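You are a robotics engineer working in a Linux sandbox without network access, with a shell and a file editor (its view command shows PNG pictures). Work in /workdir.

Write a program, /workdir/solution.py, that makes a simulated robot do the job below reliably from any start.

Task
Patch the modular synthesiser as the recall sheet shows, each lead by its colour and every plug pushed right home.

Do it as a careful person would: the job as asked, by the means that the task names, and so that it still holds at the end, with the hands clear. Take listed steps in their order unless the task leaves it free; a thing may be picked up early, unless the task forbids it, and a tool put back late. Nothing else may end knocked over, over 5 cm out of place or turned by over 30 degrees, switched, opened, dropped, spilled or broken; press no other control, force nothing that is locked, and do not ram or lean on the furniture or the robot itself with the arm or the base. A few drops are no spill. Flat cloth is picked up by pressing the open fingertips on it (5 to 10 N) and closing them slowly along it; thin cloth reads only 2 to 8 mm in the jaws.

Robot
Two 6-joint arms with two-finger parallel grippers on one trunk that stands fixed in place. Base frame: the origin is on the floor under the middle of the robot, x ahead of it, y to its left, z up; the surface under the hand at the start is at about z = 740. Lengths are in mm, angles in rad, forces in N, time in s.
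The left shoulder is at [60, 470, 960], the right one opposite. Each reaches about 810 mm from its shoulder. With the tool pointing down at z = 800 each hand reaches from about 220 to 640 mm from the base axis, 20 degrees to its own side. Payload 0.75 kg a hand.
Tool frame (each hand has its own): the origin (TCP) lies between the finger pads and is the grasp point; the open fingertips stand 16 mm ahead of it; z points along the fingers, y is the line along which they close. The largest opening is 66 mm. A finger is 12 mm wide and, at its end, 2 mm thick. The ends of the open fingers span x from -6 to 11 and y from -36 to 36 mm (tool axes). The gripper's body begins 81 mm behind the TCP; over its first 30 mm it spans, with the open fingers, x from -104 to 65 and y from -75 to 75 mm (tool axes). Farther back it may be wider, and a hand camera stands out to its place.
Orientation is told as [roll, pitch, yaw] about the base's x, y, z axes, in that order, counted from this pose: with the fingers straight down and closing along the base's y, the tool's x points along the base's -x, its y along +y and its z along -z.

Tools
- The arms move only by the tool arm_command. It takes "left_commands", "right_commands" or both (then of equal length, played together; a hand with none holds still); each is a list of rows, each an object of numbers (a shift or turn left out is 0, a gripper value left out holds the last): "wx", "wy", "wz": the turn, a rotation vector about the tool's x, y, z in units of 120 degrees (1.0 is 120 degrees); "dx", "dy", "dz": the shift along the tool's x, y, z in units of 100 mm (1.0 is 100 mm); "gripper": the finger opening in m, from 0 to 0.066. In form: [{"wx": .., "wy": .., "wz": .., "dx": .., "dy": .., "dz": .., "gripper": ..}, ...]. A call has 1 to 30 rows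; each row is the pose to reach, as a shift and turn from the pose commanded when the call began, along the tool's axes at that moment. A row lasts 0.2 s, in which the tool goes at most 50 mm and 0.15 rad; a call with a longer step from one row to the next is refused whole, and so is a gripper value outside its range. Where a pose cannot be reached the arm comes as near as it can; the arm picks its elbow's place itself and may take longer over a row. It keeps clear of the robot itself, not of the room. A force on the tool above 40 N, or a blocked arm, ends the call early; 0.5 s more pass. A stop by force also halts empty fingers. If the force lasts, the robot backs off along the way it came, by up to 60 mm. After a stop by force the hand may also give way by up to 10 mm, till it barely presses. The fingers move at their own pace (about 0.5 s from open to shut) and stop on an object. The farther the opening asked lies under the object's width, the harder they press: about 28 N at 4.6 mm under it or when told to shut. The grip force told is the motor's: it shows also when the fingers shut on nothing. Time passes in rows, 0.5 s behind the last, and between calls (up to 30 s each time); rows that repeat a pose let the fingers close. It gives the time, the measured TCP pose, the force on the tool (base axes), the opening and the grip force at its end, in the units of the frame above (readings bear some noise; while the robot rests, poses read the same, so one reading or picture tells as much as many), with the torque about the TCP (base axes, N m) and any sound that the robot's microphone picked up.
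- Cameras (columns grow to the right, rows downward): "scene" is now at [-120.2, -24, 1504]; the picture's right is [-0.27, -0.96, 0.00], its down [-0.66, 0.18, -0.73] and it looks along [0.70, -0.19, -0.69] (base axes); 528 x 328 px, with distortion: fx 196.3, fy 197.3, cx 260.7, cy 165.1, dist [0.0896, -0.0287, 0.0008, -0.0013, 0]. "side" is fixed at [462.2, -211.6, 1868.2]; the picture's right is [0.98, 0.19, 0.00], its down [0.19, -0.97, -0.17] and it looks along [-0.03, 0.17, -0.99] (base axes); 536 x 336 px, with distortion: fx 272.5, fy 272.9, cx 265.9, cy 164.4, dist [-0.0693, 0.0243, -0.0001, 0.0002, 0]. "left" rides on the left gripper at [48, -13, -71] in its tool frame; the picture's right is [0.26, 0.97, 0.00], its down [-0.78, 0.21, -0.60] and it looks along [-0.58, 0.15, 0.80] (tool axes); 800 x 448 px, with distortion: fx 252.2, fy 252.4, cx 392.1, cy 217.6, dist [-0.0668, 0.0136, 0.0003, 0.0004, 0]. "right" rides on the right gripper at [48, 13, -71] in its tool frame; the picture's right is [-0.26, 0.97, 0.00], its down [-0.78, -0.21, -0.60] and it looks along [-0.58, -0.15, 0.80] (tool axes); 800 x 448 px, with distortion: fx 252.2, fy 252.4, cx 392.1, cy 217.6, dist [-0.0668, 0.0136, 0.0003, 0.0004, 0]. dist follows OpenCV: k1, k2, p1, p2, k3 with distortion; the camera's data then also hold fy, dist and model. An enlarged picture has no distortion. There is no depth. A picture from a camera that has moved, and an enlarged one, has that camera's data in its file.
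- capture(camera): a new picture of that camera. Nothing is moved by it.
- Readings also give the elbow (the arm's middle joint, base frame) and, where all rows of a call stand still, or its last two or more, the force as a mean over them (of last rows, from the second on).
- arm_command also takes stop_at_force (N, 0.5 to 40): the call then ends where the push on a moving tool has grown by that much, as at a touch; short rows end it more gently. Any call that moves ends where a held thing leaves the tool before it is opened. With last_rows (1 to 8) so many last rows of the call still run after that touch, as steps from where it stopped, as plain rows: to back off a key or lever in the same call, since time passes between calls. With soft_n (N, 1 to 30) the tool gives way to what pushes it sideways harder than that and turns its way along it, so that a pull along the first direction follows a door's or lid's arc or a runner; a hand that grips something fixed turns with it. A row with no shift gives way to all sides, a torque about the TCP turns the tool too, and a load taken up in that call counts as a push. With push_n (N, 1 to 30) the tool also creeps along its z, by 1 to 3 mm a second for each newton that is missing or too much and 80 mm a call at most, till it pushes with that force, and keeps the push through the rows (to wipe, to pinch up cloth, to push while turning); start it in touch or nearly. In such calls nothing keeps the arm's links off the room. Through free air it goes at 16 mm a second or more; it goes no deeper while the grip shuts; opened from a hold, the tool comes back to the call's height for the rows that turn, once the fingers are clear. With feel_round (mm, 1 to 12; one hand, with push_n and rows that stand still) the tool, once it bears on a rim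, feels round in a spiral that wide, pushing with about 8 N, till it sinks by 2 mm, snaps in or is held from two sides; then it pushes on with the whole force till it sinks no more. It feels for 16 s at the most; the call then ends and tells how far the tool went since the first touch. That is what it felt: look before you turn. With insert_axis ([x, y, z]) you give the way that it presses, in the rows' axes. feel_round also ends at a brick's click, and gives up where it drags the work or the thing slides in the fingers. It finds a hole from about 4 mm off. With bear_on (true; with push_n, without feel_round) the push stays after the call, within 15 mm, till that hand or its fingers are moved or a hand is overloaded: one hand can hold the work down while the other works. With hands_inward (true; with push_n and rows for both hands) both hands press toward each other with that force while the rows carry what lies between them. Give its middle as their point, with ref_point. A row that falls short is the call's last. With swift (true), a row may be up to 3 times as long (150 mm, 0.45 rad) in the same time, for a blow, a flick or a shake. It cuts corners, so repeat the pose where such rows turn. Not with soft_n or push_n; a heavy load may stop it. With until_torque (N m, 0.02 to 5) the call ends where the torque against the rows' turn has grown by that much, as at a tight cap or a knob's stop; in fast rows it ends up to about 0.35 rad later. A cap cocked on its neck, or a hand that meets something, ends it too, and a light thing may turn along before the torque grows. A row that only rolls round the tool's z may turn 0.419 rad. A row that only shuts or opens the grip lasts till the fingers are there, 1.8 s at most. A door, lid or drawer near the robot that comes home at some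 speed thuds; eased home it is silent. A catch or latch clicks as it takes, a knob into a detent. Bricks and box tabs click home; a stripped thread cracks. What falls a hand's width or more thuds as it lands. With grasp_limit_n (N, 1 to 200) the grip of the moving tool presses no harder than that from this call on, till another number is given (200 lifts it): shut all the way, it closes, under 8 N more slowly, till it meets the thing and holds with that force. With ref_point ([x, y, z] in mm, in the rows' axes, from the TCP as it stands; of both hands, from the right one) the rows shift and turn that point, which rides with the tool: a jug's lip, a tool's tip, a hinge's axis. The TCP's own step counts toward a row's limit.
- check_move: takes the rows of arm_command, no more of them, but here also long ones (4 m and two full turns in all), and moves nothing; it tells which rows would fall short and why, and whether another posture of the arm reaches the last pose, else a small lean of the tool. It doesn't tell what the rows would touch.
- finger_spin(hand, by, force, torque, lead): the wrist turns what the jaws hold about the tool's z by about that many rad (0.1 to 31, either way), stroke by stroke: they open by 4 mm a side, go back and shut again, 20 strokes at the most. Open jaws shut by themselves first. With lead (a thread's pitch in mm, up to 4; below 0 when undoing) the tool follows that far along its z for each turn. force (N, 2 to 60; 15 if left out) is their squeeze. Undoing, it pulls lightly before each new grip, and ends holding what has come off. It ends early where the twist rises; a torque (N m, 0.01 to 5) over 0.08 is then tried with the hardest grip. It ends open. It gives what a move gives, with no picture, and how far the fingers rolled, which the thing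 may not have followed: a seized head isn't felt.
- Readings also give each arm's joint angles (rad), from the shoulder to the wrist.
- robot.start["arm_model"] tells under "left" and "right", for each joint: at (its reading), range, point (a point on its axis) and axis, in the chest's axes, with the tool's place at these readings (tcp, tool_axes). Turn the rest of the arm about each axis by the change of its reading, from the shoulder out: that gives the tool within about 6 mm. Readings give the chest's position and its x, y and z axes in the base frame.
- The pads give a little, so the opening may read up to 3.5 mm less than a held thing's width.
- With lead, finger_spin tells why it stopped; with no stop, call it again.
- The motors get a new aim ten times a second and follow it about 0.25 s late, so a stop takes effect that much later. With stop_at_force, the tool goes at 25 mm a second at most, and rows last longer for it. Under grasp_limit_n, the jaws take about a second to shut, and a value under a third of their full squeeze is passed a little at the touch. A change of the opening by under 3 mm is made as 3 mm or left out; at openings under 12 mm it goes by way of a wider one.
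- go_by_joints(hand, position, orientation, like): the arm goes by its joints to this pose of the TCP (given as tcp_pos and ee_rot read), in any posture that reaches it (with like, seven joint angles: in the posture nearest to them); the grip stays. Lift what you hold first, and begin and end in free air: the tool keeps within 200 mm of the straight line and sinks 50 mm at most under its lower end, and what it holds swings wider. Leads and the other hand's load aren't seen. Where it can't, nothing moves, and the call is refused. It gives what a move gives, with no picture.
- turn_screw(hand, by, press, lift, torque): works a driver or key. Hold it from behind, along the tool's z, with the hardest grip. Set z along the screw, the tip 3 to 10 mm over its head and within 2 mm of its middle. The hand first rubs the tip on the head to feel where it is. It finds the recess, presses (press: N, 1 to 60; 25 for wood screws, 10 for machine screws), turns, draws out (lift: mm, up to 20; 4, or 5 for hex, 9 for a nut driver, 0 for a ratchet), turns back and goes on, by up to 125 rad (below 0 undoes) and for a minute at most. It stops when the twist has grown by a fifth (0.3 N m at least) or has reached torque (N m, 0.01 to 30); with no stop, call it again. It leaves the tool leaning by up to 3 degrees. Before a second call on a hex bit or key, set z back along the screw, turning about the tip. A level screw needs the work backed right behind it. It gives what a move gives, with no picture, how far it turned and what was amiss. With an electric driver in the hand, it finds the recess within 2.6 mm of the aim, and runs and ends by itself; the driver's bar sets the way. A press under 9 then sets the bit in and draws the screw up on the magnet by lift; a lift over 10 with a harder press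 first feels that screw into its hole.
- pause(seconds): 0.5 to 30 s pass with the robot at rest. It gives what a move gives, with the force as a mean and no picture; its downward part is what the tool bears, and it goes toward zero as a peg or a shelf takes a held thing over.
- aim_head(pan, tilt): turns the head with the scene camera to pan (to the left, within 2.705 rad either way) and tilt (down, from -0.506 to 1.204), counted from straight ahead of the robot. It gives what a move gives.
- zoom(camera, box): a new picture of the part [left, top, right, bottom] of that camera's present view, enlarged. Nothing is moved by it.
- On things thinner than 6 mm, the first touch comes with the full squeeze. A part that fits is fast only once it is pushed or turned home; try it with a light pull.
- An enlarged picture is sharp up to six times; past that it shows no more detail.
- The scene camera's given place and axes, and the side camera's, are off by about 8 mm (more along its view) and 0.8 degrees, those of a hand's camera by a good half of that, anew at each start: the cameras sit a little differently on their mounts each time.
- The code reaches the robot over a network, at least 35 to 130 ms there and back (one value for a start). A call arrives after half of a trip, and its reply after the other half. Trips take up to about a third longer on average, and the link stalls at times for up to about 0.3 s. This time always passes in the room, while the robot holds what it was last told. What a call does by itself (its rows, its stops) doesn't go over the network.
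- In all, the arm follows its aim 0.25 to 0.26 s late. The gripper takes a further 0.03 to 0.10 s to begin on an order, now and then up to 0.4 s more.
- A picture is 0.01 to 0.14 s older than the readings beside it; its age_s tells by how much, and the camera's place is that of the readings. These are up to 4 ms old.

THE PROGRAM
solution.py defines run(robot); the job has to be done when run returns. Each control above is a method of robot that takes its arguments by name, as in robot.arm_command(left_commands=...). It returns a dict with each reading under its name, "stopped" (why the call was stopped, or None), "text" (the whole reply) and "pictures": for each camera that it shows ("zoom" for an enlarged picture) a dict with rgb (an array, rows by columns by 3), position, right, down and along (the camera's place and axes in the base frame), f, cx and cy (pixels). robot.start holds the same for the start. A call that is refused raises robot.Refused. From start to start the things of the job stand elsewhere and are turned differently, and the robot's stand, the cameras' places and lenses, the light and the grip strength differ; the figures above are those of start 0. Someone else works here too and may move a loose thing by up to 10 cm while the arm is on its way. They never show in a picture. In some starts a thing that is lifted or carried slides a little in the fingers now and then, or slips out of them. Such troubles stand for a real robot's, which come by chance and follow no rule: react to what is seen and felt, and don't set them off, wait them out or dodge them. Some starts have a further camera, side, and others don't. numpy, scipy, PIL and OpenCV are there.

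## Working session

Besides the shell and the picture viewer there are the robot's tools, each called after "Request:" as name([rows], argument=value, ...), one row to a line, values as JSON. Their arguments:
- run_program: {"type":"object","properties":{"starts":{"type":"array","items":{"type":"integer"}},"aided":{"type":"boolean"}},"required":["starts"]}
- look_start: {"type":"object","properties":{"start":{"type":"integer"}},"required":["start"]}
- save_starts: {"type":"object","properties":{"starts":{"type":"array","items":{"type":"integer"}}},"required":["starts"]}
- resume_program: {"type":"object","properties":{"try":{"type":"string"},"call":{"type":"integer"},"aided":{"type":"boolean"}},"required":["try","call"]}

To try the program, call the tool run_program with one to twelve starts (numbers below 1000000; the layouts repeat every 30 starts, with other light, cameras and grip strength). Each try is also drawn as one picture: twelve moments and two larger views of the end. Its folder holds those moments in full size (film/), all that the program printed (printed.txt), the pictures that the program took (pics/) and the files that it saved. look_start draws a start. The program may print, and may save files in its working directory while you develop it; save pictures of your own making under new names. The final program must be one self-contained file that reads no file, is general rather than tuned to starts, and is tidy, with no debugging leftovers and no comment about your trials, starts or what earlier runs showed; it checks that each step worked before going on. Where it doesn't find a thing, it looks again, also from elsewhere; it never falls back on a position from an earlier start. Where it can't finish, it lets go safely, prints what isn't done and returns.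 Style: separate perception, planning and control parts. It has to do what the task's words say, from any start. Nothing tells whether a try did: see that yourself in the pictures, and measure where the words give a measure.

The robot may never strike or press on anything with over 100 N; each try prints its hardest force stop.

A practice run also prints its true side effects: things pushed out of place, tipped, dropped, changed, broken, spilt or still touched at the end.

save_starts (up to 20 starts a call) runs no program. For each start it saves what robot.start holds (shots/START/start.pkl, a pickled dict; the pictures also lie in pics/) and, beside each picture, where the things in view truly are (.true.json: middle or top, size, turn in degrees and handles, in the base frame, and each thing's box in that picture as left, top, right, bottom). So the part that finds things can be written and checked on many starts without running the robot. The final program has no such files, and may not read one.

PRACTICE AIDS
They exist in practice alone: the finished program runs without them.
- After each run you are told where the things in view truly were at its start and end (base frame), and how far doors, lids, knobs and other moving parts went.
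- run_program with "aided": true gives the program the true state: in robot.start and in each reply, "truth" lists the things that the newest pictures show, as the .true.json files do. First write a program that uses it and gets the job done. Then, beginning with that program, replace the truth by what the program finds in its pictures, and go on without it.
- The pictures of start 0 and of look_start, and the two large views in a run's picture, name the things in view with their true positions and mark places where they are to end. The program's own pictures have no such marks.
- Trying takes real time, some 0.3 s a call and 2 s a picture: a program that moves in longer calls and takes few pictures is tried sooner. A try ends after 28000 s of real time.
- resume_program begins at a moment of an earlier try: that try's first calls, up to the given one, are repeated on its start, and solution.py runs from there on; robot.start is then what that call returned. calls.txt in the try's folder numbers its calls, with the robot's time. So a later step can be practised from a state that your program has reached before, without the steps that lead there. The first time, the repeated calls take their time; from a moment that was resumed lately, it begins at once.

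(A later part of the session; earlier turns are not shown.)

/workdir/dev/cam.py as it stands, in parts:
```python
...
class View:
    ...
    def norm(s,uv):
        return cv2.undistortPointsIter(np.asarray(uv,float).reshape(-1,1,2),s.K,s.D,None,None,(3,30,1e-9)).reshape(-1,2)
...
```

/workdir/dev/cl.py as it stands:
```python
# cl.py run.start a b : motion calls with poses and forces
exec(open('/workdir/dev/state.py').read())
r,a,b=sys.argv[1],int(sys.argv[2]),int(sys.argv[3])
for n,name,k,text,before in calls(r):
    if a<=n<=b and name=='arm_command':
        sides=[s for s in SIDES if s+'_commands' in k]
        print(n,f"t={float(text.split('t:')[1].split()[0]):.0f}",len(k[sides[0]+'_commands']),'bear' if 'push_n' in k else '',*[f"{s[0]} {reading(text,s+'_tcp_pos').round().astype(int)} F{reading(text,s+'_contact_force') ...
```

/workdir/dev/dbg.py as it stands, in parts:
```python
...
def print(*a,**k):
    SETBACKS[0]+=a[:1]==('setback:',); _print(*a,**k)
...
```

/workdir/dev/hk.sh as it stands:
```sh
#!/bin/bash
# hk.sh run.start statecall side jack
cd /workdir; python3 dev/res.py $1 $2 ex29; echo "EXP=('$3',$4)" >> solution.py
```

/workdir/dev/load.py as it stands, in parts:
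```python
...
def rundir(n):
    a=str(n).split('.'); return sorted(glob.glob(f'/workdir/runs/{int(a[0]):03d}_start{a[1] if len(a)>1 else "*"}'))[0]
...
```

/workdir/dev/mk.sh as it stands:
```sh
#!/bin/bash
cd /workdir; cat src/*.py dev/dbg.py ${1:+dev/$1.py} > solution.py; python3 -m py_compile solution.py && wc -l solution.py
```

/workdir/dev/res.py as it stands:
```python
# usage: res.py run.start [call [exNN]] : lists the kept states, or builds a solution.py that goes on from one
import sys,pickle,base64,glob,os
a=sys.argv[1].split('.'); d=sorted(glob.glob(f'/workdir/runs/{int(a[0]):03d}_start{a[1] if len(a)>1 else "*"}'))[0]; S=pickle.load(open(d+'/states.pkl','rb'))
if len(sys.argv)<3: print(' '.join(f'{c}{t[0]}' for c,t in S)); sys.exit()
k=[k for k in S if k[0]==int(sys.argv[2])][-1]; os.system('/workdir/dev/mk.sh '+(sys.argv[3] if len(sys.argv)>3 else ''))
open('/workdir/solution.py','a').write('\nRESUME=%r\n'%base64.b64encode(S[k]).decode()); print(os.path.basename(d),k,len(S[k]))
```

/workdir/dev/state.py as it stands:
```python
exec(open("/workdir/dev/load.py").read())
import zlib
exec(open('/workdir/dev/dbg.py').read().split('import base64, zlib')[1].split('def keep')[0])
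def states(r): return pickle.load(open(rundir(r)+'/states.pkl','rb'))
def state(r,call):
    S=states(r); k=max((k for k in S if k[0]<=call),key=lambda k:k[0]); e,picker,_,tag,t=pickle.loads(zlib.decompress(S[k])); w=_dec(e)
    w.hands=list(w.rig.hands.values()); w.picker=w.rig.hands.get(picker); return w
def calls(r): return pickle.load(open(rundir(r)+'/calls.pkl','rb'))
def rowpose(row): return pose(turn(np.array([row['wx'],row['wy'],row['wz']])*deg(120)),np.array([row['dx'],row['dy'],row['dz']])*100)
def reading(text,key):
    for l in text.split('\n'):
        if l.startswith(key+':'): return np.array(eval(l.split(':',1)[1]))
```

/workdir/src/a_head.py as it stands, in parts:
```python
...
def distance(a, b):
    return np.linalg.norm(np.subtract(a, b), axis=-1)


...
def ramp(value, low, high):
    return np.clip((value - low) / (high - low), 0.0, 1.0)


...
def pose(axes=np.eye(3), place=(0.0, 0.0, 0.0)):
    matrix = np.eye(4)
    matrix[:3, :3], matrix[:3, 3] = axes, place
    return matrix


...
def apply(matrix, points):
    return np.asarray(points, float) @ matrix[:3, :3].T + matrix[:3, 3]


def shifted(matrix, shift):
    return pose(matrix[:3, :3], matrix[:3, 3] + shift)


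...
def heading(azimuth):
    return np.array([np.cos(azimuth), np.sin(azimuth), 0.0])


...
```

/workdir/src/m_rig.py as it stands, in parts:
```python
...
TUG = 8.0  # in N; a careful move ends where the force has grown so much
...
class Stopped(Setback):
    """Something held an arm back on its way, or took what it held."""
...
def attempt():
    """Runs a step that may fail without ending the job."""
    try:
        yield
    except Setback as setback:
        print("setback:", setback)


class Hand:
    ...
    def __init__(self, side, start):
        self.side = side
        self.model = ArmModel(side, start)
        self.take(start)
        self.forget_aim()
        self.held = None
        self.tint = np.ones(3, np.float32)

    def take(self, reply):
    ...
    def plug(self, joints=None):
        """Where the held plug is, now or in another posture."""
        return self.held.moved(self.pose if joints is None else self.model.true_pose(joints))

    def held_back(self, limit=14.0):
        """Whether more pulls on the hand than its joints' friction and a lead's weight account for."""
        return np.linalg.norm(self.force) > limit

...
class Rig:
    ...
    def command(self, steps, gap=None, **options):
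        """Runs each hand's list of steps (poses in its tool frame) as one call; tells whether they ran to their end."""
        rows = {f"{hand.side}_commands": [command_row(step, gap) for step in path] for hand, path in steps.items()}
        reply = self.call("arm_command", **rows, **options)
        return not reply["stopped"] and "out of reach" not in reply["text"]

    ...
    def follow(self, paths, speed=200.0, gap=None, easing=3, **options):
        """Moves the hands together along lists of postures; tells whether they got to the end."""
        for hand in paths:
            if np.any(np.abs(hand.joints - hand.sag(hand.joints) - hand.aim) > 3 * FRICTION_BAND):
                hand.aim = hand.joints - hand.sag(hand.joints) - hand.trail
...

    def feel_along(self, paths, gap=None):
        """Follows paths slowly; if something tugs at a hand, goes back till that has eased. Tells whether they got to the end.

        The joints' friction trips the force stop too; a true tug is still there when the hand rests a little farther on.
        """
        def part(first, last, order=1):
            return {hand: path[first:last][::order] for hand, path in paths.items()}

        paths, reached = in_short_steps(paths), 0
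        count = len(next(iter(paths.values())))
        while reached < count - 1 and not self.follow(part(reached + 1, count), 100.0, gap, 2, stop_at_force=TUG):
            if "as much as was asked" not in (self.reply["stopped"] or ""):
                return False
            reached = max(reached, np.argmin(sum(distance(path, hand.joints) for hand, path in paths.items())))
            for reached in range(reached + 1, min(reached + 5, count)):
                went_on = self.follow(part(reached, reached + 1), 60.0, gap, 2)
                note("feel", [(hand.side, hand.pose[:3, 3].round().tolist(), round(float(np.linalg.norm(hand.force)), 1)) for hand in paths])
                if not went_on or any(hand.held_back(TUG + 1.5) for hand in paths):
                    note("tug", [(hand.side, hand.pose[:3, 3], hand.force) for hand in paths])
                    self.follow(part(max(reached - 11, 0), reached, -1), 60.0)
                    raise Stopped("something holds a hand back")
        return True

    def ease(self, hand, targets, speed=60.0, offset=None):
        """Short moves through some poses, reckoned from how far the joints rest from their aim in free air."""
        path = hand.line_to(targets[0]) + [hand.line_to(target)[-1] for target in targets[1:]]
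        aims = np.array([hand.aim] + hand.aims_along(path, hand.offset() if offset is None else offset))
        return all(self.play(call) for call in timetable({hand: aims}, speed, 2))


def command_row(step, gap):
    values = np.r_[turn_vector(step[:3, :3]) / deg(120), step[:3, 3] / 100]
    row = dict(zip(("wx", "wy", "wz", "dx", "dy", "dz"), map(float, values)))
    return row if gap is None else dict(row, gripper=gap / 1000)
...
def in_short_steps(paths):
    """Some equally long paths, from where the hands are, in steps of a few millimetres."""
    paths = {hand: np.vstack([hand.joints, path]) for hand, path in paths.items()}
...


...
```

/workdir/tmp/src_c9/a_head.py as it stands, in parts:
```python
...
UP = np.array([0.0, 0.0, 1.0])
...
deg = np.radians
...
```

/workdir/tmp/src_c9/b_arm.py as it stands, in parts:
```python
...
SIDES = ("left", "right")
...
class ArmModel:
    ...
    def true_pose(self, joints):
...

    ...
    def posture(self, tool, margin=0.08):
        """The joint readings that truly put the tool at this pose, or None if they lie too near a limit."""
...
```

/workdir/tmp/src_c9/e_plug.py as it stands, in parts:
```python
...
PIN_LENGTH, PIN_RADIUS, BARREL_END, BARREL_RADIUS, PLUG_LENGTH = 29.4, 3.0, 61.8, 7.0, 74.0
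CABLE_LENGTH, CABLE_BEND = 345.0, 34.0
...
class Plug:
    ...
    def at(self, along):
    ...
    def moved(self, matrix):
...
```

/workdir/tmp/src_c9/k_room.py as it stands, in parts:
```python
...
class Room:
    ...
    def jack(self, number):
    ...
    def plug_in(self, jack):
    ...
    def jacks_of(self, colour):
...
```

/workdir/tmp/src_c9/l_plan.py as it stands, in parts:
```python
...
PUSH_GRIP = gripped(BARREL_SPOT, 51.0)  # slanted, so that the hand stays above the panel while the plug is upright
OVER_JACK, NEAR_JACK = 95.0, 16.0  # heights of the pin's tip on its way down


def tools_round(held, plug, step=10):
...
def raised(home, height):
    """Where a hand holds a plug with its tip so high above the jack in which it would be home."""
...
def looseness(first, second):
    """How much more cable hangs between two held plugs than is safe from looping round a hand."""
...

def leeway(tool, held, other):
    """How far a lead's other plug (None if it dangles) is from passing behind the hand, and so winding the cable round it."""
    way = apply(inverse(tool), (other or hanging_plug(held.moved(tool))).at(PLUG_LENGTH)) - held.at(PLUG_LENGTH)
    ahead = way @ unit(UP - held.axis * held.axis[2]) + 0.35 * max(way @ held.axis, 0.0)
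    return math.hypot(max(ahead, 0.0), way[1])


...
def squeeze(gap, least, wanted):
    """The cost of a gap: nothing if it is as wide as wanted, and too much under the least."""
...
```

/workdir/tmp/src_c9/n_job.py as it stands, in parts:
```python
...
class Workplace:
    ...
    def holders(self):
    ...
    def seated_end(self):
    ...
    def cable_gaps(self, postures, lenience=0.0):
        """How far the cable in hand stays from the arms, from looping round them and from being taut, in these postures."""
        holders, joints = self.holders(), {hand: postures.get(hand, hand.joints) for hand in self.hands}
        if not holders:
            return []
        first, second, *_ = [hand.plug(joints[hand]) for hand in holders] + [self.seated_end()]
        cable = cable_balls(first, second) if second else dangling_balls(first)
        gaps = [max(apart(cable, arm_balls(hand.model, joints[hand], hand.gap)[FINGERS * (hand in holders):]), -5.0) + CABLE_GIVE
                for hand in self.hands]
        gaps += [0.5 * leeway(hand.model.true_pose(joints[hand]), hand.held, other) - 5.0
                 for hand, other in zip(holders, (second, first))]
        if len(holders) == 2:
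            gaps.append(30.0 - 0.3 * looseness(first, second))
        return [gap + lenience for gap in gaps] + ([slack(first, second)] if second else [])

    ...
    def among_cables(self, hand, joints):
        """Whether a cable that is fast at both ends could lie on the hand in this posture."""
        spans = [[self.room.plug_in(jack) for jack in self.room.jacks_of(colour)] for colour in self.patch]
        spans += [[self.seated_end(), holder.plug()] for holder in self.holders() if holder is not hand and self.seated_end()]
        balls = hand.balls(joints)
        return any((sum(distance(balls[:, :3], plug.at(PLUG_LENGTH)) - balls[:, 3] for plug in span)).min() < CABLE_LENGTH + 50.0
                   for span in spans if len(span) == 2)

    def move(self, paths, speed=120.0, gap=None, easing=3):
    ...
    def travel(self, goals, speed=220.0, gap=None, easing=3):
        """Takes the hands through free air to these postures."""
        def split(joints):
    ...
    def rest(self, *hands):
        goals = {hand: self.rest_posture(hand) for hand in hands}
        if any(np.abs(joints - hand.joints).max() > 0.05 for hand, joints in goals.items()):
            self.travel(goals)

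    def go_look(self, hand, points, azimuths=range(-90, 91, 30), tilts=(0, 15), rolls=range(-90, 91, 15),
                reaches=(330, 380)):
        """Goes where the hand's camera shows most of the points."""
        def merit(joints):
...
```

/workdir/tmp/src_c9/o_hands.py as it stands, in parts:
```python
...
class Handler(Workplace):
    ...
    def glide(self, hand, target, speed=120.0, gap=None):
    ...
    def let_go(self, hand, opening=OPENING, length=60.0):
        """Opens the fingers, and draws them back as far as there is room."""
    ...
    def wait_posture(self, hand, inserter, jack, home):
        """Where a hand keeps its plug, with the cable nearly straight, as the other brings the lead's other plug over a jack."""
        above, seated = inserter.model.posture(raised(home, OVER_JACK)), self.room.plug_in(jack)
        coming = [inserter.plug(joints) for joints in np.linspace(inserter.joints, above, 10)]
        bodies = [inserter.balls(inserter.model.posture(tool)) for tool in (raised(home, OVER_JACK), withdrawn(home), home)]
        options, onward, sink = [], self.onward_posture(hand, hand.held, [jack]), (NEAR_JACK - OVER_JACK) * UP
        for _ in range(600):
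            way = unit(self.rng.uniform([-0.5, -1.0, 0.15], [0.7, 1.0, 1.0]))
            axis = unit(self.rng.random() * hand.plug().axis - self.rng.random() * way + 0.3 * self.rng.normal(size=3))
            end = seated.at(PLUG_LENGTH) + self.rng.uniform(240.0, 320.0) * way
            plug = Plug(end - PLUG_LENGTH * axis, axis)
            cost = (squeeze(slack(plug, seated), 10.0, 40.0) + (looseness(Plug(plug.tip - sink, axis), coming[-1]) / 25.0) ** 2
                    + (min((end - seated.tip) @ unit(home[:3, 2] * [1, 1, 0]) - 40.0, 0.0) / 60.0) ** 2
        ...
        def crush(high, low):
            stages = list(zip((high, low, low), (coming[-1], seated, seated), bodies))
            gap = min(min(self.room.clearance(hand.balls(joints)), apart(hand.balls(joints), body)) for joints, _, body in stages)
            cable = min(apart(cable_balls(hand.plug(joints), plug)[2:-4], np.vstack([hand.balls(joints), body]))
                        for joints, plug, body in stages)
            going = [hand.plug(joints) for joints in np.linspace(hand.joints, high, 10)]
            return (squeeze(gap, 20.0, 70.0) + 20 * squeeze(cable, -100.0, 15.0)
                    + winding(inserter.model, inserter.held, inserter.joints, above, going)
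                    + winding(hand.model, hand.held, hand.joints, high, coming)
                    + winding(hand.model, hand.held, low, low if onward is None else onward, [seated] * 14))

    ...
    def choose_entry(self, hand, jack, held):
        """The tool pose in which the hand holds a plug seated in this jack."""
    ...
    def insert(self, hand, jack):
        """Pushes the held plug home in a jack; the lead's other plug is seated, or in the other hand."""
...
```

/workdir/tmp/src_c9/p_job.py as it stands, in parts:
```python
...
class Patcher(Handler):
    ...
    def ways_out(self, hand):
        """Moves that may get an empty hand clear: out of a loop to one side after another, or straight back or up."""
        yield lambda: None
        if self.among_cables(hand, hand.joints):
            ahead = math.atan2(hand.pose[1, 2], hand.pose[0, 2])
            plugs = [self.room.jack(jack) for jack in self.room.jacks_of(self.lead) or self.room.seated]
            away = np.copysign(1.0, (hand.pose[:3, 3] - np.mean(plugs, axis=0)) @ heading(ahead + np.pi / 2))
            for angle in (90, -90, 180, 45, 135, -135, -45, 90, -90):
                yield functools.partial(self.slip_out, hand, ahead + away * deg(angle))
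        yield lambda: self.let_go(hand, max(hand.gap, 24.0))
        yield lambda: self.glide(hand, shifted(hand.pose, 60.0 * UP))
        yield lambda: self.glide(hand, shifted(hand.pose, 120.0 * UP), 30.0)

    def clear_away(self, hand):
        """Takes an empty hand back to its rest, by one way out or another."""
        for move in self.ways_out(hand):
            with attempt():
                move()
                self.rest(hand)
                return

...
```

```bash
cd /workdir; python3 - <<'E'
import sys; sys.path.insert(0,'/workdir')
from dev.ed import *
sub('l_plan','''def leeway(tool, held, other):''','''def overreach(tool, held, other):
    """How much cable would be to spare if, coming down from a lead's other plug, it looped round the gripper's motor."""
    back, end = apply(tool, BEHIND_MOTOR), other.at(PLUG_LENGTH)
    spare = CABLE_LENGTH - distance(held.at(PLUG_LENGTH), BEHIND_MOTOR) - distance(back, end)
    return max(spare, 0.0) * ramp(end[2] - back[2], -60.0, 0.0)


def leeway(tool, held, other):''')
sub('l_plan','''OVER_JACK, NEAR_JACK = 95.0, 16.0  # heights of the pin's tip on its way down
''','''OVER_JACK, NEAR_JACK = 95.0, 16.0  # heights of the pin's tip on its way down
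BEHIND_MOTOR = np.array([-85.0, 0.0, -150.0])  # in the tool frame; the motor stands out of the gripper like a hook
''')
sub('n_job','''        gaps += [0.5 * leeway(hand.model.true_pose(joints[hand]), hand.held, other) - 5.0
                 for hand, other in zip(holders, (second, first))]
        if len(holders) == 2:
            gaps.append(30.0 - 0.3 * looseness(first, second))
''','''        ends = [(hand.model.true_pose(joints[hand]), hand.held, other) for hand, other in zip(holders, (second, first))]
        gaps += [0.5 * leeway(*end) - 5.0 for end in ends]
        if len(holders) == 2:
            gaps += [30.0 - 0.3 * looseness(first, second), 30.0 - 0.4 * max(overreach(*end) for end in ends)]
''')
sub('o_hands','''        coming = [inserter.plug(joints) for joints in np.linspace(inserter.joints, above, 10)]
''','''        tools = [inserter.model.true_pose(joints) for joints in np.linspace(inserter.joints, above, 10)]
        coming = [inserter.held.moved(tool) for tool in tools]
''')
sub('o_hands','''            return (squeeze(gap, 20.0, 70.0) + 20 * squeeze(cable, -100.0, 15.0)
''','''            return (squeeze(gap, 20.0, 70.0) + 20 * squeeze(cable, -100.0, 15.0)
                    + (max(overreach(tool, inserter.held, plug) for tool, plug in zip(tools, going)) / 30.0) ** 2
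''')
E
cat > dev/wrapplan.py <<'E'
exec(open('/workdir/dev/state.py').read())
import re
COST=[]
def note(*a):
    if str(a[0]).startswith('chose'): COST.append(float(a[0][9:]))
for r in sys.argv[1:]:
    txt=open(rundir(r)+'/printed.txt').read(); out=[]
    for m in re.finditer(r'>insert (\w+) (\w+) (\d+) t=(\d+) c=(\d+)',txt):
        col,s,j,t,c=m.groups(); c=int(c); j=int(j); w=state(r,c); H=w.rig.hands
        if len(w.holders())<2: continue
        hand=H[s]; other=w.other(hand); t0=time.time(); home=w.choose_entry(hand,j,hand.held)
        goals={hand:hand.model.posture(raised(home,OVER_JACK)),other:w.wait_posture(other,hand,j,home)}; P=[]
        w.move=lambda paths,*a: P.append(paths) or True
        try: w.travel(goals)
        except Setback as e: out.append(f'{col[0]}{j}{s[0]}:NOWAY'); continue
        ov=[overreach(hand.model.true_pose(a),hand.held,other.plug(b)) for a,b in zip(P[0][hand],P[0][other])]
        d=min(distance(hand.plug(a).at(74.),other.plug(b).at(74.)) for a,b in zip(P[0][hand],P[0][other]))
        out.append(f'{col[0]}{j}{s[0]}:{max(ov):.0f} d{d:.0f} c{COST[-1]:.1f} {time.time()-t0:.0f}s')
    print(r,' | '.join(out),flush=True)
E
(timeout 560 python3 dev/wrapplan.py 63.{135,136,145} 60.115 > tmp/w1.txt 2>&1 &  timeout 560 python3 dev/wrapplan.py 63.{122,126,162} 60.118 > tmp/w2.txt 2>&1; wait); cat tmp/w1.txt tmp/w2.txt
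```

```text
63.135 g10l:15 d249 c0.8 1s | y2l:1 d238 c0.5 2s | w6l:0 d241 c0.8 6s | r7r:17 d228 c1.5 5s | b3l:0 d256 c2.9 4s | p11l:0 d229 c1.1 22s
63.136 y0r:2 d259 c0.5 1s | y0r:0 d251 c0.2 0s | g4l:0 d241 c0.6 1s | w6l:0 d253 c0.4 8s | r7r:10 d223 c0.8 0s | p11r:20 d262 c0.9 6s | b3r:0 d251 c0.3 1s
63.145 g4l:0 d240 c0.8 14s | y0l:0 d234 c3.2 20s | w6r:0 d257 c2.4 12s | r7r:0 d235 c0.8 0s | b3r:0 d258 c0.5 2s | p11r:20 d254 c2.0 2s
60.115 g4l:0 d237 c0.8 7s | y0l:0 d225 c3.2 20s | w1l:0 d221 c3.6 22s | r7r:0 d251 c1.1 2s | b3r:0 d250 c0.5 0s | p11r:0 d230 c1.9 2s | p11r:14 d223 c3.2 2s | p11l:0 d222 c0.8 17s
63.122 w6r:0 d225 c0.9 14s | g4l:0 d225 c0.8 15s | r7r:12 d263 c0.7 1s | p11r:3 d230 c0.9 1s | b3l:7 d253 c1.4 11s | y2l:17 d240 c0.8 5s
63.126 y0r:2 d261 c0.6 0s | g4l:0 d221 c1.1 19s | w6r:0 d235 c1.5 5s | r7r:0 d259 c1.0 1s | b3r:0 d259 c0.4 1s | b3r:0 d265 c0.3 6s | p11l:17 d261 c8.1 8s | p11l:0 d220 c0.6 12s
63.162 g4l:0 d268 c0.9 1s | y2l:0 d260 c0.6 1s | w6l:0 d226 c0.5 7s | r7r:0 d259 c0.4 0s | p12r:0 d250 c3.2 23s | b3l:0 d249 c1.3 8s
60.118 g4l:0 d245 c0.8 1s | r7r:0 d226 c0.2 7s | p11r:0 d225 c0.5 5s | p11r:6 d235 c0.4 0s | p11r:8 d256 c0.3 0s | b3l:4 d248 c2.1 3s | w1l:0 d248 c0.8 6s | y2l:0 d234 c0.7 1s
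```

```bash
cd /workdir; python3 - <<'E'
import sys; sys.path.insert(0,'/workdir')
from dev.ed import *
sub('p_job','''        """Moves that may get an empty hand clear: out of a loop to one side after another, or straight back or up."""
        yield lambda: None
        if self.among_cables(hand, hand.joints):
            ahead = math.atan2(hand.pose[1, 2], hand.pose[0, 2])
            plugs = [self.room.jack(jack) for jack in self.room.jacks_of(self.lead) or self.room.seated]
            away = np.copysign(1.0, (hand.pose[:3, 3] - np.mean(plugs, axis=0)) @ heading(ahead + np.pi / 2))
            for angle in (90, -90, 180, 45, 135, -135, -45, 90, -90):
                yield functools.partial(self.slip_out, hand, ahead + away * deg(angle))
''','''        """Moves that may get an empty hand clear: out of a loop to one side after another, or straight back or up."""
        yield lambda: None
        if self.among_cables(hand, hand.joints):
            ahead = math.atan2(hand.pose[1, 2], hand.pose[0, 2])
            plugs = [self.room.jack(jack) for jack in self.room.jacks_of(self.lead) or self.room.seated]
            away = np.copysign(1.0, (hand.pose[:3, 3] - np.mean(plugs, axis=0)) @ heading(ahead + np.pi / 2))
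            slips = [functools.partial(self.slip_out, hand, ahead + away * deg(angle)) for angle in (90, -90, 180, 45, 135, -135, -45)]
            yield from slips
            if self.other(hand).held is not None:  # a cable with a free end slides off
                yield lambda: self.let_go(self.other(hand))
            yield from slips
''')
sub('n_job','''        """Whether a cable that is fast at both ends could lie on the hand in this posture."""
        spans = [[self.room.plug_in(jack) for jack in self.room.jacks_of(colour)] for colour in self.patch]
        spans += [[self.seated_end(), holder.plug()] for holder in self.holders() if holder is not hand and self.seated_end()]
        balls = hand.balls(joints)
        return any((sum(distance(balls[:, :3], plug.at(PLUG_LENGTH)) - balls[:, 3] for plug in span)).min() < CABLE_LENGTH + 50.0
                   for span in spans if len(span) == 2)
''','''        """Whether the cable of a seated plug could be caught on the hand in this posture."""
        def stretch(span):
            return sum(distance(balls[:, :3], plug.at(PLUG_LENGTH)) - balls[:, 3] for plug in (span[0], span[-1])).min()

        balls = hand.balls(joints)
        spans = [[self.room.plug_in(jack) for jack in self.room.jacks_of(colour)] for colour in self.patch]
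        spans += [[self.seated_end(), holder.plug()] for holder in self.holders() if holder is not hand and self.seated_end()]
        return any(stretch(span) < CABLE_LENGTH + 50.0 for span in spans if span)
''')
E
python3 dev/cl.py 63.122 146 152; python3 dev/res.py 63.122 | cut -c1-100; dev/hk.sh 63.122 132 right 6
```

```text
146 t=249 10 bear r [324 -74 846] F[-3  0 13] g13
147 t=252 10 bear r [324 -74 834] F[-6 -4 19] g13 heard: snap
148 t=255 12 bear r [323 -74 834] F[0 3 4] g13
149 t=256 1  r [323 -76 833] F[0 1 1] g24
150 t=257 5  r [320 -78 834] F[-1  1  0] g24 stopped in row 2 (right hand): the force on the to
151 t=259 4  r [322 -75 831] F[-1 -2  2] g24
57c 66a 81a 100a 116a 132a 161a 188c 192a 225c 234a 249a 264a 279a 309a 334c 338a 357a 375a 395a 413
2737 solution.py
063_start122 (132, 'advance') 200015
```

Request:
resume_program(try="063_start122", call=147)

```text
start 122: the program ran to its end; ended at 282 s after 16 calls; force stops 0; side effects: modular white lead a is still touched; picture: runs/064_start122/film.png
truly, at the start (base frame, mm): yellow patch lead middle [316.0, 280.0, 743.0]; yellow patch plug middle [442.0, 303.0, 747.0], turned 90.0 degrees; yellow patch plug middle [442.0, 257.0, 747.0], turned 90.0 degrees; white patch lead middle [456.0, -287.0, 746.0]; white patch plug middle [573.0, -255.0, 747.0], turned 62.0 degrees; white patch plug middle [552.0, -294.0, 747.0], turned 62.0 degrees; blue patch lead middle [379.0, 202.0, 743.0]; blue patch plug middle [506.0, 190.0, 747.0], turned 75.0 degrees; blue patch plug middle [494.0, 146.0, 747.0], turned 75.0 degrees; green patch lead middle [333.0, -256.0, 743.0]; green patch plug middle [460.0, -253.0, 747.0], turned 81.0 degrees; green patch plug middle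 [453.0, -297.0, 747.0], turned 85.0 degrees; red patch lead middle [308.0, 405.0, 743.0]; red patch plug middle [435.0, 395.0, 747.0], turned 75.0 degrees; red patch plug middle [423.0, 351.0, 747.0], turned 75.0 degrees; purple patch lead middle [338.0, -448.0, 743.0]
truly, at the end (base frame, mm): yellow patch lead middle [316.0, 280.0, 743.0]; yellow patch plug middle [442.0, 303.0, 747.0], turned 90.0 degrees; yellow patch plug middle [442.0, 257.0, 747.0], turned 90.0 degrees; white patch lead middle [394.0, 16.0, 872.0]; white patch plug middle [387.0, 165.0, 880.0], turned -86.0 degrees; white patch plug middle [325.0, -81.0, 808.0], turned -154.0 degrees; blue patch lead middle [379.0, 202.0, 743.0]; blue patch plug middle [506.0, 190.0, 747.0], turned 75.0 degrees; blue patch plug middle [494.0, 146.0, 747.0], turned 75.0 degrees; green patch lead middle [331.0, -262.0, 743.0]; green patch plug middle [460.0, -253.0, 747.0], turned 82.0 degrees; green patch plug middle [444.0, -333.0, 747.0], turned 70.0 degrees; red patch lead middle [308.0, 405.0, 743.0]; red patch plug middle [435.0, 395.0, 747.0], turned 75.0 degrees; red patch plug middle [423.0, 351.0, 747.0], turned 75.0 degrees; purple patch lead middle [338.0, -448.0, 743.0]
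.2 -429.5 1061.6] [0.7 0.6 2.2]
panel check 0.75 [0. 0.]
moved [0. 0. 0.]
                                                                                                                                                                                                                                                                                                                                                                                                                                                                                                                                                                                                                                                                                                                                                                                                                                                                                                                                                                                                                                                                                                                                                                                                                                                                                                                                                                                                                                                                                                                                                                                                                                                                                                                                                                                                                                                                                                                                                                                                                                                                                                                                                                                                                                                                                                                                                                                                                      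                                                                          
seated 1 t 280.6 real 36
```

```bash
cd /workdir; grep -v '^ *$' runs/064_start122/printed.txt | cut -c1-130; dev/hk.sh 63.136 666 right 11
```

```text
STOPPED stopped in row 2 (right hand): the force on the tool changed by as much as was asked; the 
feel [('right', [312.0, -78.0, 831.0], 1.8)]
feel [('right', [304.0, -75.0, 838.0], 2.0)]
feel [('right', [301.0, -74.0, 841.0], 1.6)]
feel [('right', [297.0, -73.0, 845.0], 1.7)]
at [ 329.2 -429.5 1061.6] [0.7 0.6 2.2]
panel check 0.75 [0. 0.]
moved [0. 0. 0.]
seated 1 t 280.6 real 36
2737 solution.py
063_start136 (666, 'advance') 198793
```

Request:
resume_program(try="063_start136", call=690)

```text
start 136: the program ran to its end; ended at 1322 s after 84 calls; force stops 3, the hardest at 77 N; side effects: none; picture: runs/065_start136/film.png
truly, at the start (base frame, mm): yellow patch lead middle [282.0, 328.0, 743.0]; yellow patch plug middle [407.0, 356.0, 747.0], turned 93.0 degrees; yellow patch plug middle [409.0, 312.0, 747.0], turned 93.0 degrees; white patch lead middle [321.0, -338.0, 743.0]; white patch plug middle [446.0, -312.0, 747.0], turned 91.0 degrees; white patch plug middle [447.0, -357.0, 747.0], turned 91.0 degrees; blue patch lead middle [317.0, 245.0, 743.0]; blue patch plug middle [443.0, 267.0, 747.0], turned 90.0 degrees; blue patch plug middle [443.0, 222.0, 747.0], turned 90.0 degrees; green patch lead middle [328.0, -265.0, 743.0]; green patch plug middle [445.0, -213.0, 747.0], turned 104.0 degrees; green patch plug middle [455.0, -257.0, 747.0], turned 104.0 degrees; red patch lead middle [267.0, 482.0, 743.0]; red patch plug middle [394.0, 475.0, 747.0], turned 77.0 degrees; red patch plug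 middle [384.0, 431.0, 747.0], turned 77.0 degrees; purple patch lead middle [388.0, -427.0, 743.0]
truly, at the end (base frame, mm): yellow patch lead middle [385.0, 133.0, 931.0]; yellow patch plug middle [380.0, 92.0, 808.0], turned -40.0 degrees; yellow patch plug middle [382.0, 148.0, 808.0], turned -160.0 degrees; white patch lead middle [390.0, 66.0, 917.0]; white patch plug middle [375.0, -20.0, 808.0], turned -97.0 degrees; white patch plug middle [339.0, 149.0, 808.0], turned 129.0 degrees; blue patch lead middle [317.0, 245.0, 743.0]; blue patch plug middle [443.0, 267.0, 747.0], turned 90.0 degrees; blue patch plug middle [443.0, 222.0, 747.0], turned 90.0 degrees; green patch lead middle [344.0, -29.0, 835.0]; green patch plug middle [377.0, 36.0, 808.0], turned -102.0 degrees; green patch plug middle [329.0, -74.0, 808.0], turned -90.0 degrees; red patch lead middle [312.0, -93.0, 860.0]; red patch plug middle [332.0, -18.0, 808.0], turned 139.0 degrees; red patch plug middle [372.0, -76.0, 808.0], turned 27.0 degrees; purple patch lead middle [287.0, -192.0, 802.0]
 1060.9] [ 0.7  0.3 -1.4]
panel check 0.74 [-1.1 -2. ]
moved [0. 0. 0.]
                                                                                                                                                                                                                                                                                                                                                                                                                                                                                                                                                                                                                                                                                                                                                                                                                                                                                                                                                                                                                                                                                                                                                                                                                                                                             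                                                                                                                                                                                                                                                                                                                                                                                                                                                                                                                                                                                                                                                                                                                                                                                                                                                                                                                                                                                                                                                                                                                                                                                                                   
seated 9 t 1320.0 real 551
```

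```bash
cd /workdir; grep -v '^ *$' runs/065_start136/printed.txt | sed 's/array//g; s/  */ /g; s/the force on the tool changed by as much.*/guard/; s/setback: //; s/(.right., //' | cut -c1-100
```

```text
STOPPED stopped in row 2 (right hand): guard
feel [[274.0, -84.0, 829.0], 8.4)]
feel [[273.0, -87.0, 832.0], 8.3)]
feel [[268.0, -91.0, 838.0], 10.4)]
tug [([268.3, -91.4, 838.2]), ([-1. , 7.7, -6.9]))]
something holds a hand back
>recover purple t=1169 c=677
 grip#2 left 0.3 0.34
 grip#2 left 4.0 0.74
 holds at 13.5 slant -100.2 [ 0.2 10.9] 4.8
 STOPPED stopped in row 3 (right hand): guard
 feel [[275.0, -89.0, 836.0], 8.6)]
 feel [[275.0, -95.0, 840.0], 14.4)]
 tug [([274.6, -94.7, 840. ]), ([ -1.7, 9.5, -10.7]))]
something holds a hand back
 STOPPED stopped in row 2 (right hand): guard
 feel [[285.0, -81.0, 831.0], 4.0)]
 feel [[284.0, -88.0, 830.0], 10.3)]
 tug [([284.2, -88. , 830.3]), ([-1.3, 8. , -6.3]))]
something holds a hand back
the right hand has no room to slip out
the right hand has no room to slip out
 slip -102 45 150.0 20.0
 STOPPED stopped in row 2 (right hand): guard
 feel [[282.0, -92.0, 826.0], 2.3)]
 feel [[280.0, -96.0, 829.0], 2.9)]
 feel [[280.0, -100.0, 829.0], 3.4)]
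 feel [[279.0, -105.0, 829.0], 5.1)]
 STOPPED stopped in row 7 (right hand): guard
 feel [[262.0, -155.0, 832.0], 8.6)]
 feel [[265.0, -159.0, 834.0], 13.1)]
 tug [([ 264.7, -159.1, 834.3]), ([-2.1, 9.6, -8.6]))]
something holds a hand back
the right hand has no room to slip out
 slip -57 45 150.0 20.0
 STOPPED stopped in row 3 (right hand): guard
 feel [[286.0, -126.0, 832.0], 5.4)]
 feel [[287.0, -130.0, 831.0], 5.2)]
 feel [[293.0, -131.0, 833.0], 9.1)]
 feel [[292.0, -136.0, 834.0], 10.2)]
 tug [([ 291.8, -136. , 833.6]), ([-3.1, 6.4, -7.3]))]
something holds a hand back
 slip 213 45 150.0 60.0
 STOPPED stopped in row 3 (right hand): guard
 feel [[277.0, -119.0, 838.0], 4.4)]
 feel [[272.0, -122.0, 841.0], 7.3)]
 feel [[267.0, -125.0, 842.0], 8.2)]
 feel [[262.0, -128.0, 843.0], 6.2)]
 STOPPED stopped in row 9 (right hand): guard
 feel [[157.0, -193.0, 892.0], 11.5)]
 tug [([ 157.4, -192.8, 892.4]), ([ 1.4, 9.2, -6.7]))]
something holds a hand back
 slip 123 45 150.0 20.0
 STOPPED stopped in row 6 (right hand): guard
 feel [[177.0, -80.0, 938.0], 11.6)]
 tug [([176.6, -80.3, 937.7]), ([ -1.5, 5.4, -10.1]))]
something holds a hand back
 STOPPED stopped in row 5 (right hand): guard
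 feel [[189.0, -84.0, 941.0], 11.3)]
 tug [([188.7, -84.1, 941.1]), ([ 0.2, 4.3, -10.5]))]
something holds a hand back
 slip -12 45 150.0 20.0
 STOPPED stopped in row 6 (right hand): guard
 feel [[226.0, -59.0, 923.0], 8.3)]
 feel [[232.0, -61.0, 921.0], 7.7)]
 feel [[241.0, -61.0, 927.0], 7.8)]
 feel [[248.0, -62.0, 928.0], 8.8)]
 STOPPED stopped in row 11 (right hand): the force on the tool passed its limit at 77 N (the readin
a free move was cut short (stopped in row 11 (right hand): the force on the tool passed its limit at
 slip 168 45 150.0 20.0
 STOPPED stopped in row 3 (right hand): guard
 feel [[258.0, -156.0, 1033.0], 26.0)]
 tug [([ 257.8, -156.4, 1033.1]), ([-6.6, 23.2, -9.6]))]
something holds a hand back
 slip -102 45 150.0 20.0
 STOPPED stopped in row 3 (right hand): guard
 feel [[266.0, -170.0, 1029.0], 27.2)]
 tug [([ 266.4, -169.8, 1029.3]), ([-15.7, 20.3, -8.9]))]
something holds a hand back
 slip 33 45 150.0 20.0
 STOPPED stopped in row 2 (right hand): guard
 feel [[281.0, -151.0, 1024.0], 19.9)]
 tug [([ 281. , -151. , 1024.4]), ([ 2.2, 16.4, -11.1]))]
something holds a hand back
 slip -57 45 150.0 20.0
 STOPPED stopped in row 4 (right hand): the force on the tool passed its limit at 56 N (the reading
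 STOPPED stopped in row 5 (right hand): the force on the tool passed its limit at 54 N (the reading
a free move was cut short (stopped in row 5 (right hand): the force on the tool passed its limit at 
 slip 213 45 150.0 20.0
 STOPPED stopped in row 27 (right hand): the arm was blocked (hand on something outside); the comma
 STOPPED stopped in row 5 (right hand): the arm was blocked (hand on something outside); the comman
a free move was cut short (stopped in row 5 (right hand): the arm was blocked (hand on something out
 slip 123 45 150.0 20.0
 HEARD heard: thud
 panel check 0.74 [-1.1 -2. ]
at [ 328.4 -428.9 1060.9] [ 0.7 0.3 -1.4]
panel check 0.74 [-1.1 -2. ]
moved [0. 0. 0.]
seated 9 t 1320.0 real 551
```

```bash
cd /workdir; python3 - <<'E'
exec(open('/workdir/dev/state.py').read())
C=calls('65.136'); on=False
for i,(n,name,k,text,before) in enumerate(C):
    if 'passed its limit at 77' in text: j=i
for n,name,k,text,before in C[j-3:]:
    if name=='arm_command':
        sides=[s for s in SIDES if s+'_commands' in k]
        print(n,sides[0][0],len(k[sides[0]+'_commands']),k.get('stop_at_force',''),*[f"{s[0]} {reading(text,s+'_tcp_pos').round().astype(int)} F{reading(text,s+'_contact_force').round().astype(int)} g{float(reading(text,s+'_finger_gap')):.0f}" for s in SIDES],*[l[8:70].replace('the force on the tool','') for l in text.split('\n') if 'heard' in l or 'stopped' in l])
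print([l for l in C[j][3].split('\n') if 'stopped' in l])
E
```

```text
724 r 3  l [  79  -13 1141] F[0 0 1] g36 r [250 -65 926] F[-2  2 -8] g23
725 r 6 8.0 l [  79  -13 1141] F[0 0 0] g36 r [306 -77 935] F[-3  2 -8] g23
726 r 10 8.0 l [  79  -14 1141] F[-1 -1  0] g36 r [ 216  -54 1029] F[ 0  0 -4] g24
727 r 20  l [  79  -14 1141] F[0 0 0] g36 r [ 271 -160 1032] F[ -5  19 -12] g24 in row 11 (right hand):  passed its limit
728 r 6 8.0 l [  79  -14 1141] F[1 0 0] g36 r [ 261 -154 1033] F[ -1  20 -15] g24 in row 3 (right hand):  changed by as muc
729 r 4  l [  79  -14 1141] F[ 0  0 -1] g36 r [ 261 -158 1032] F[ -7  23 -10] g24
730 r 6  l [  79  -14 1141] F[0 1 0] g36 r [ 273 -160 1029] F[-8 21 -9] g24
731 r 4 8.0 l [  79  -14 1141] F[0 0 0] g36 r [ 272 -164 1030] F[  0  20 -16] g24 in row 3 (right hand):  changed by as muc
732 r 4  l [  79  -14 1141] F[1 0 0] g36 r [ 270 -172 1028] F[-16  20  -9] g24
733 r 7  l [  79  -14 1141] F[0 0 1] g36 r [ 274 -160 1024] F[-16  21  -5] g24
734 r 21 8.0 l [  79  -14 1141] F[-2  0  0] g36 r [ 277 -158 1025] F[  1  18 -17] g24 in row 2 (right hand):  changed by as muc
735 r 4  l [  79  -14 1141] F[1 0 1] g36 r [ 284 -153 1023] F[  2  16 -11] g24
736 r 6  l [  79  -14 1141] F[0 0 0] g36 r [ 275 -161 1025] F[-13  19  -4] g24
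737 r 4 8.0 l [  79  -14 1141] F[0 0 0] g36 r [ 279 -171 1025] F[-17  20  -6] g24
738 r 15  l [  79  -14 1141] F[0 0 0] g36 r [ 287 -180 1027] F[  6  25 -16] g24 in row 4 (right hand):  passed its limit 
739 r 18  l [  79  -14 1141] F[0 0 0] g36 r [ 292 -193 1021] F[  5  25 -17] g24 in row 5 (right hand):  passed its limit 
740 r 30  l [  79  -14 1141] F[0 0 1] g36 r [ 179 -263 1040] F[-8  3 -5] g24 in row 27 (right hand): the arm was blocked (hand on something
741 r 23  l [  79  -14 1141] F[0 0 1] g36 r [ 188 -267 1038] F[-6  1 -4] g24 in row 5 (right hand): the arm was blocked (hand on something 
742 r 29  l [  79  -14 1141] F[-1  0  0] g36 r [ 107 -139 1054] F[1 0 1] g24
743 r 30  l [  79  -14 1141] F[0 0 0] g36 r [ 247 -259 1028] F[ 0  1 -1] g24 hud
744 r 30  l [  79  -14 1141] F[0 0 0] g36 r [ 330 -432 1061] F[ 1  0 -1] g24
['stopped in row 11 (right hand): the force on the tool passed its limit at 77 N (the readings are from after the stop); the commanded pose is now the measured one']
```

```bash
cd /workdir; python3 - <<'E'
import sys; sys.path.insert(0,'/workdir')
from dev.ed import *
cut('m_rig','        def part(first, last, order=1):','    def ease(','''        def part(first, last, order=1):
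            return {hand: path[first:last + 1][::order] for hand, path in paths.items()}

        def tugged():
            return [hand for hand in paths if hand.held_back(limits[hand])]

        paths, limits = in_short_steps(paths), {hand: max(TUG, np.linalg.norm(hand.force)) + 1.5 for hand in paths}
        reached, end, checks = 0, max(map(len, paths.values())) - 1, 0
        while reached < end and not tugged():
            if checks:
                checks, reached = checks - 1, reached + 1
                self.follow(part(reached, reached), 60.0, gap, 2)
                note("feel", [(hand.side, hand.pose[:3, 3].round().tolist(), round(float(np.linalg.norm(hand.force)), 1)) for hand in paths])
            elif self.follow(part(reached + 1, end), 100.0, gap, 2, stop_at_force=TUG):
                reached = end
            elif "as much as was asked" in (self.reply["stopped"] or ""):
                checks, reached = 4, max(reached, np.argmin(sum(distance(path, hand.joints) for hand, path in paths.items())))
            else:
                return False
        if caught := tugged():
            note("tug", [(hand.side, hand.pose[:3, 3], hand.force) for hand in paths])
            for hand in caught:
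                hand.caught = True
            self.follow(part(max(reached - 10, 0), reached, -1), 60.0)
            raise Stopped(f"something holds the {caught[0].side} hand back")
        return True

''')
sub('m_rig','''        self.held = None
        self.tint''','''        self.held = None
        self.caught = False  # whether it has felt a tug since it was last at rest
        self.tint''')
sub('n_job','''        """Whether the cable of a seated plug could be caught on the hand in this posture."""
''','''        """Whether a cable could be caught on the hand in this posture."""
''')
sub('n_job','''        return any(stretch(span) < CABLE_LENGTH + 50.0 for span in spans if span)''','''        return hand.caught or any(stretch(span) < CABLE_LENGTH + 50.0 for span in spans if span)''')
sub('n_job','''            self.travel(goals)

    def go_look''','''            self.travel(goals)
        for hand in hands:
            hand.caught = False

    def go_look''')
cut('p_job','        if self.among_cables(hand, hand.joints):\n            ahead','    def clear_away','''        if self.room.seated and self.among_cables(hand, hand.joints):
            ahead = math.atan2(hand.pose[1, 2], hand.pose[0, 2])
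            plugs = [self.room.jack(jack) for jack in self.room.jacks_of(self.lead) or self.room.seated]
            away = np.copysign(1.0, (hand.pose[:3, 3] - np.mean(plugs, axis=0)) @ heading(ahead + np.pi / 2))
            slips = [functools.partial(self.slip_out, hand, ahead + away * deg(angle)) for angle in (90, -90, 180, 45, 135, -135, -45)]
            yield from slips
            if self.other(hand).held is not None:  # a cable with a free end slides off
                yield lambda: self.let_go(self.other(hand))
            yield from slips
        yield lambda: self.let_go(hand, max(hand.gap, 24.0))
        for rise in (60.0, 120.0):
            yield lambda: self.glide(hand, shifted(hand.pose, rise * UP), 25.0)

''')
E
sed -i 's/w.rig.__dict__.setdefault(.snaps.,0);/[h.__dict__.setdefault("caught",False) for h in w.hands]; &/' dev/dbg.py; sed -i 's/w.picker=w.rig.hands.get(picker); return w/w.picker=w.rig.hands.get(picker); [h.__dict__.setdefault("caught",False) for h in w.hands]; return w/' dev/state.py
grep -n "def sidestep" -A12 src/o_hands.py | head -3; sed -n '/^class Setback/,/^class Hand/p' src/m_rig.py | head -5; grep -n "except Setback\|except Stopped" src/*.py | wc -l; dev/hk.sh 63.136 666 right 11
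```

```text
408:    def sidestep(self, hand, mouth, number):
409-        """Brings the pin down beside its jack: a cable that leans on the pin gets caught under the barrel, so change sides."""
410-        for angle in 2.4 * (number + np.arange(5)):
class Setback(Exception):
    """A step did not work; the job goes on from what is seen next."""


class Stopped(Setback):
7
2749 solution.py
063_start136 (666, 'advance') 198793
```

Request:
resume_program(try="063_start136", call=690)

```text
start 136: the program ran to its end; ended at 1270 s after 60 calls; force stops 0; side effects: none; picture: runs/066_start136/film.png
truly, at the start (base frame, mm): yellow patch lead middle [282.0, 328.0, 743.0]; yellow patch plug middle [407.0, 356.0, 747.0], turned 93.0 degrees; yellow patch plug middle [409.0, 312.0, 747.0], turned 93.0 degrees; white patch lead middle [321.0, -338.0, 743.0]; white patch plug middle [446.0, -312.0, 747.0], turned 91.0 degrees; white patch plug middle [447.0, -357.0, 747.0], turned 91.0 degrees; blue patch lead middle [317.0, 245.0, 743.0]; blue patch plug middle [443.0, 267.0, 747.0], turned 90.0 degrees; blue patch plug middle [443.0, 222.0, 747.0], turned 90.0 degrees; green patch lead middle [328.0, -265.0, 743.0]; green patch plug middle [445.0, -213.0, 747.0], turned 104.0 degrees; green patch plug middle [455.0, -257.0, 747.0], turned 104.0 degrees; red patch lead middle [267.0, 482.0, 743.0]; red patch plug middle [394.0, 475.0, 747.0], turned 77.0 degrees; red patch plug middle [384.0, 431.0, 747.0], turned 77.0 degrees; purple patch lead middle [388.0, -427.0, 743.0]
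truly, at the end (base frame, mm): yellow patch lead middle [385.0, 133.0, 931.0]; yellow patch plug middle [380.0, 92.0, 808.0], turned -39.0 degrees; yellow patch plug middle [382.0, 148.0, 808.0], turned -161.0 degrees; white patch lead middle [390.0, 66.0, 917.0]; white patch plug middle [375.0, -20.0, 808.0], turned -97.0 degrees; white patch plug middle [339.0, 149.0, 808.0], turned 129.0 degrees; blue patch lead middle [317.0, 245.0, 743.0]; blue patch plug middle [443.0, 267.0, 747.0], turned 90.0 degrees; blue patch plug middle [443.0, 222.0, 747.0], turned 90.0 degrees; green patch lead middle [344.0, -29.0, 835.0]; green patch plug middle [377.0, 36.0, 808.0], turned -102.0 degrees; green patch plug middle [329.0, -74.0, 808.0], turned -90.0 degrees; red patch lead middle [308.0, -90.0, 865.0]; red patch plug middle [332.0, -19.0, 808.0], turned 139.0 degrees; red patch plug middle [372.0, -76.0, 808.0], turned 26.0 degrees; purple patch lead middle [349.0, -166.0, 811.0]
 1062.6] [ 0.7  1.3 -0.2]
panel check 0.74 [-1.1 -2. ]
moved [0. 0. 0.]
                                                                                                                                                                                                                                                                                                                                                                                                                                                                                                                                                                                                                                                                                                                                                                                                                                                                                                                                                                                                                                                                                                                                                                                                                                                                                                                                                                                 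                                                                                                                                                                                                                                                                                                                                                                                                                                                                                                                                                                                                                                                                                                                                                                                                                                                                                                                                                                                                                                                                                                               
seated 9 t 1267.8 real 372
```

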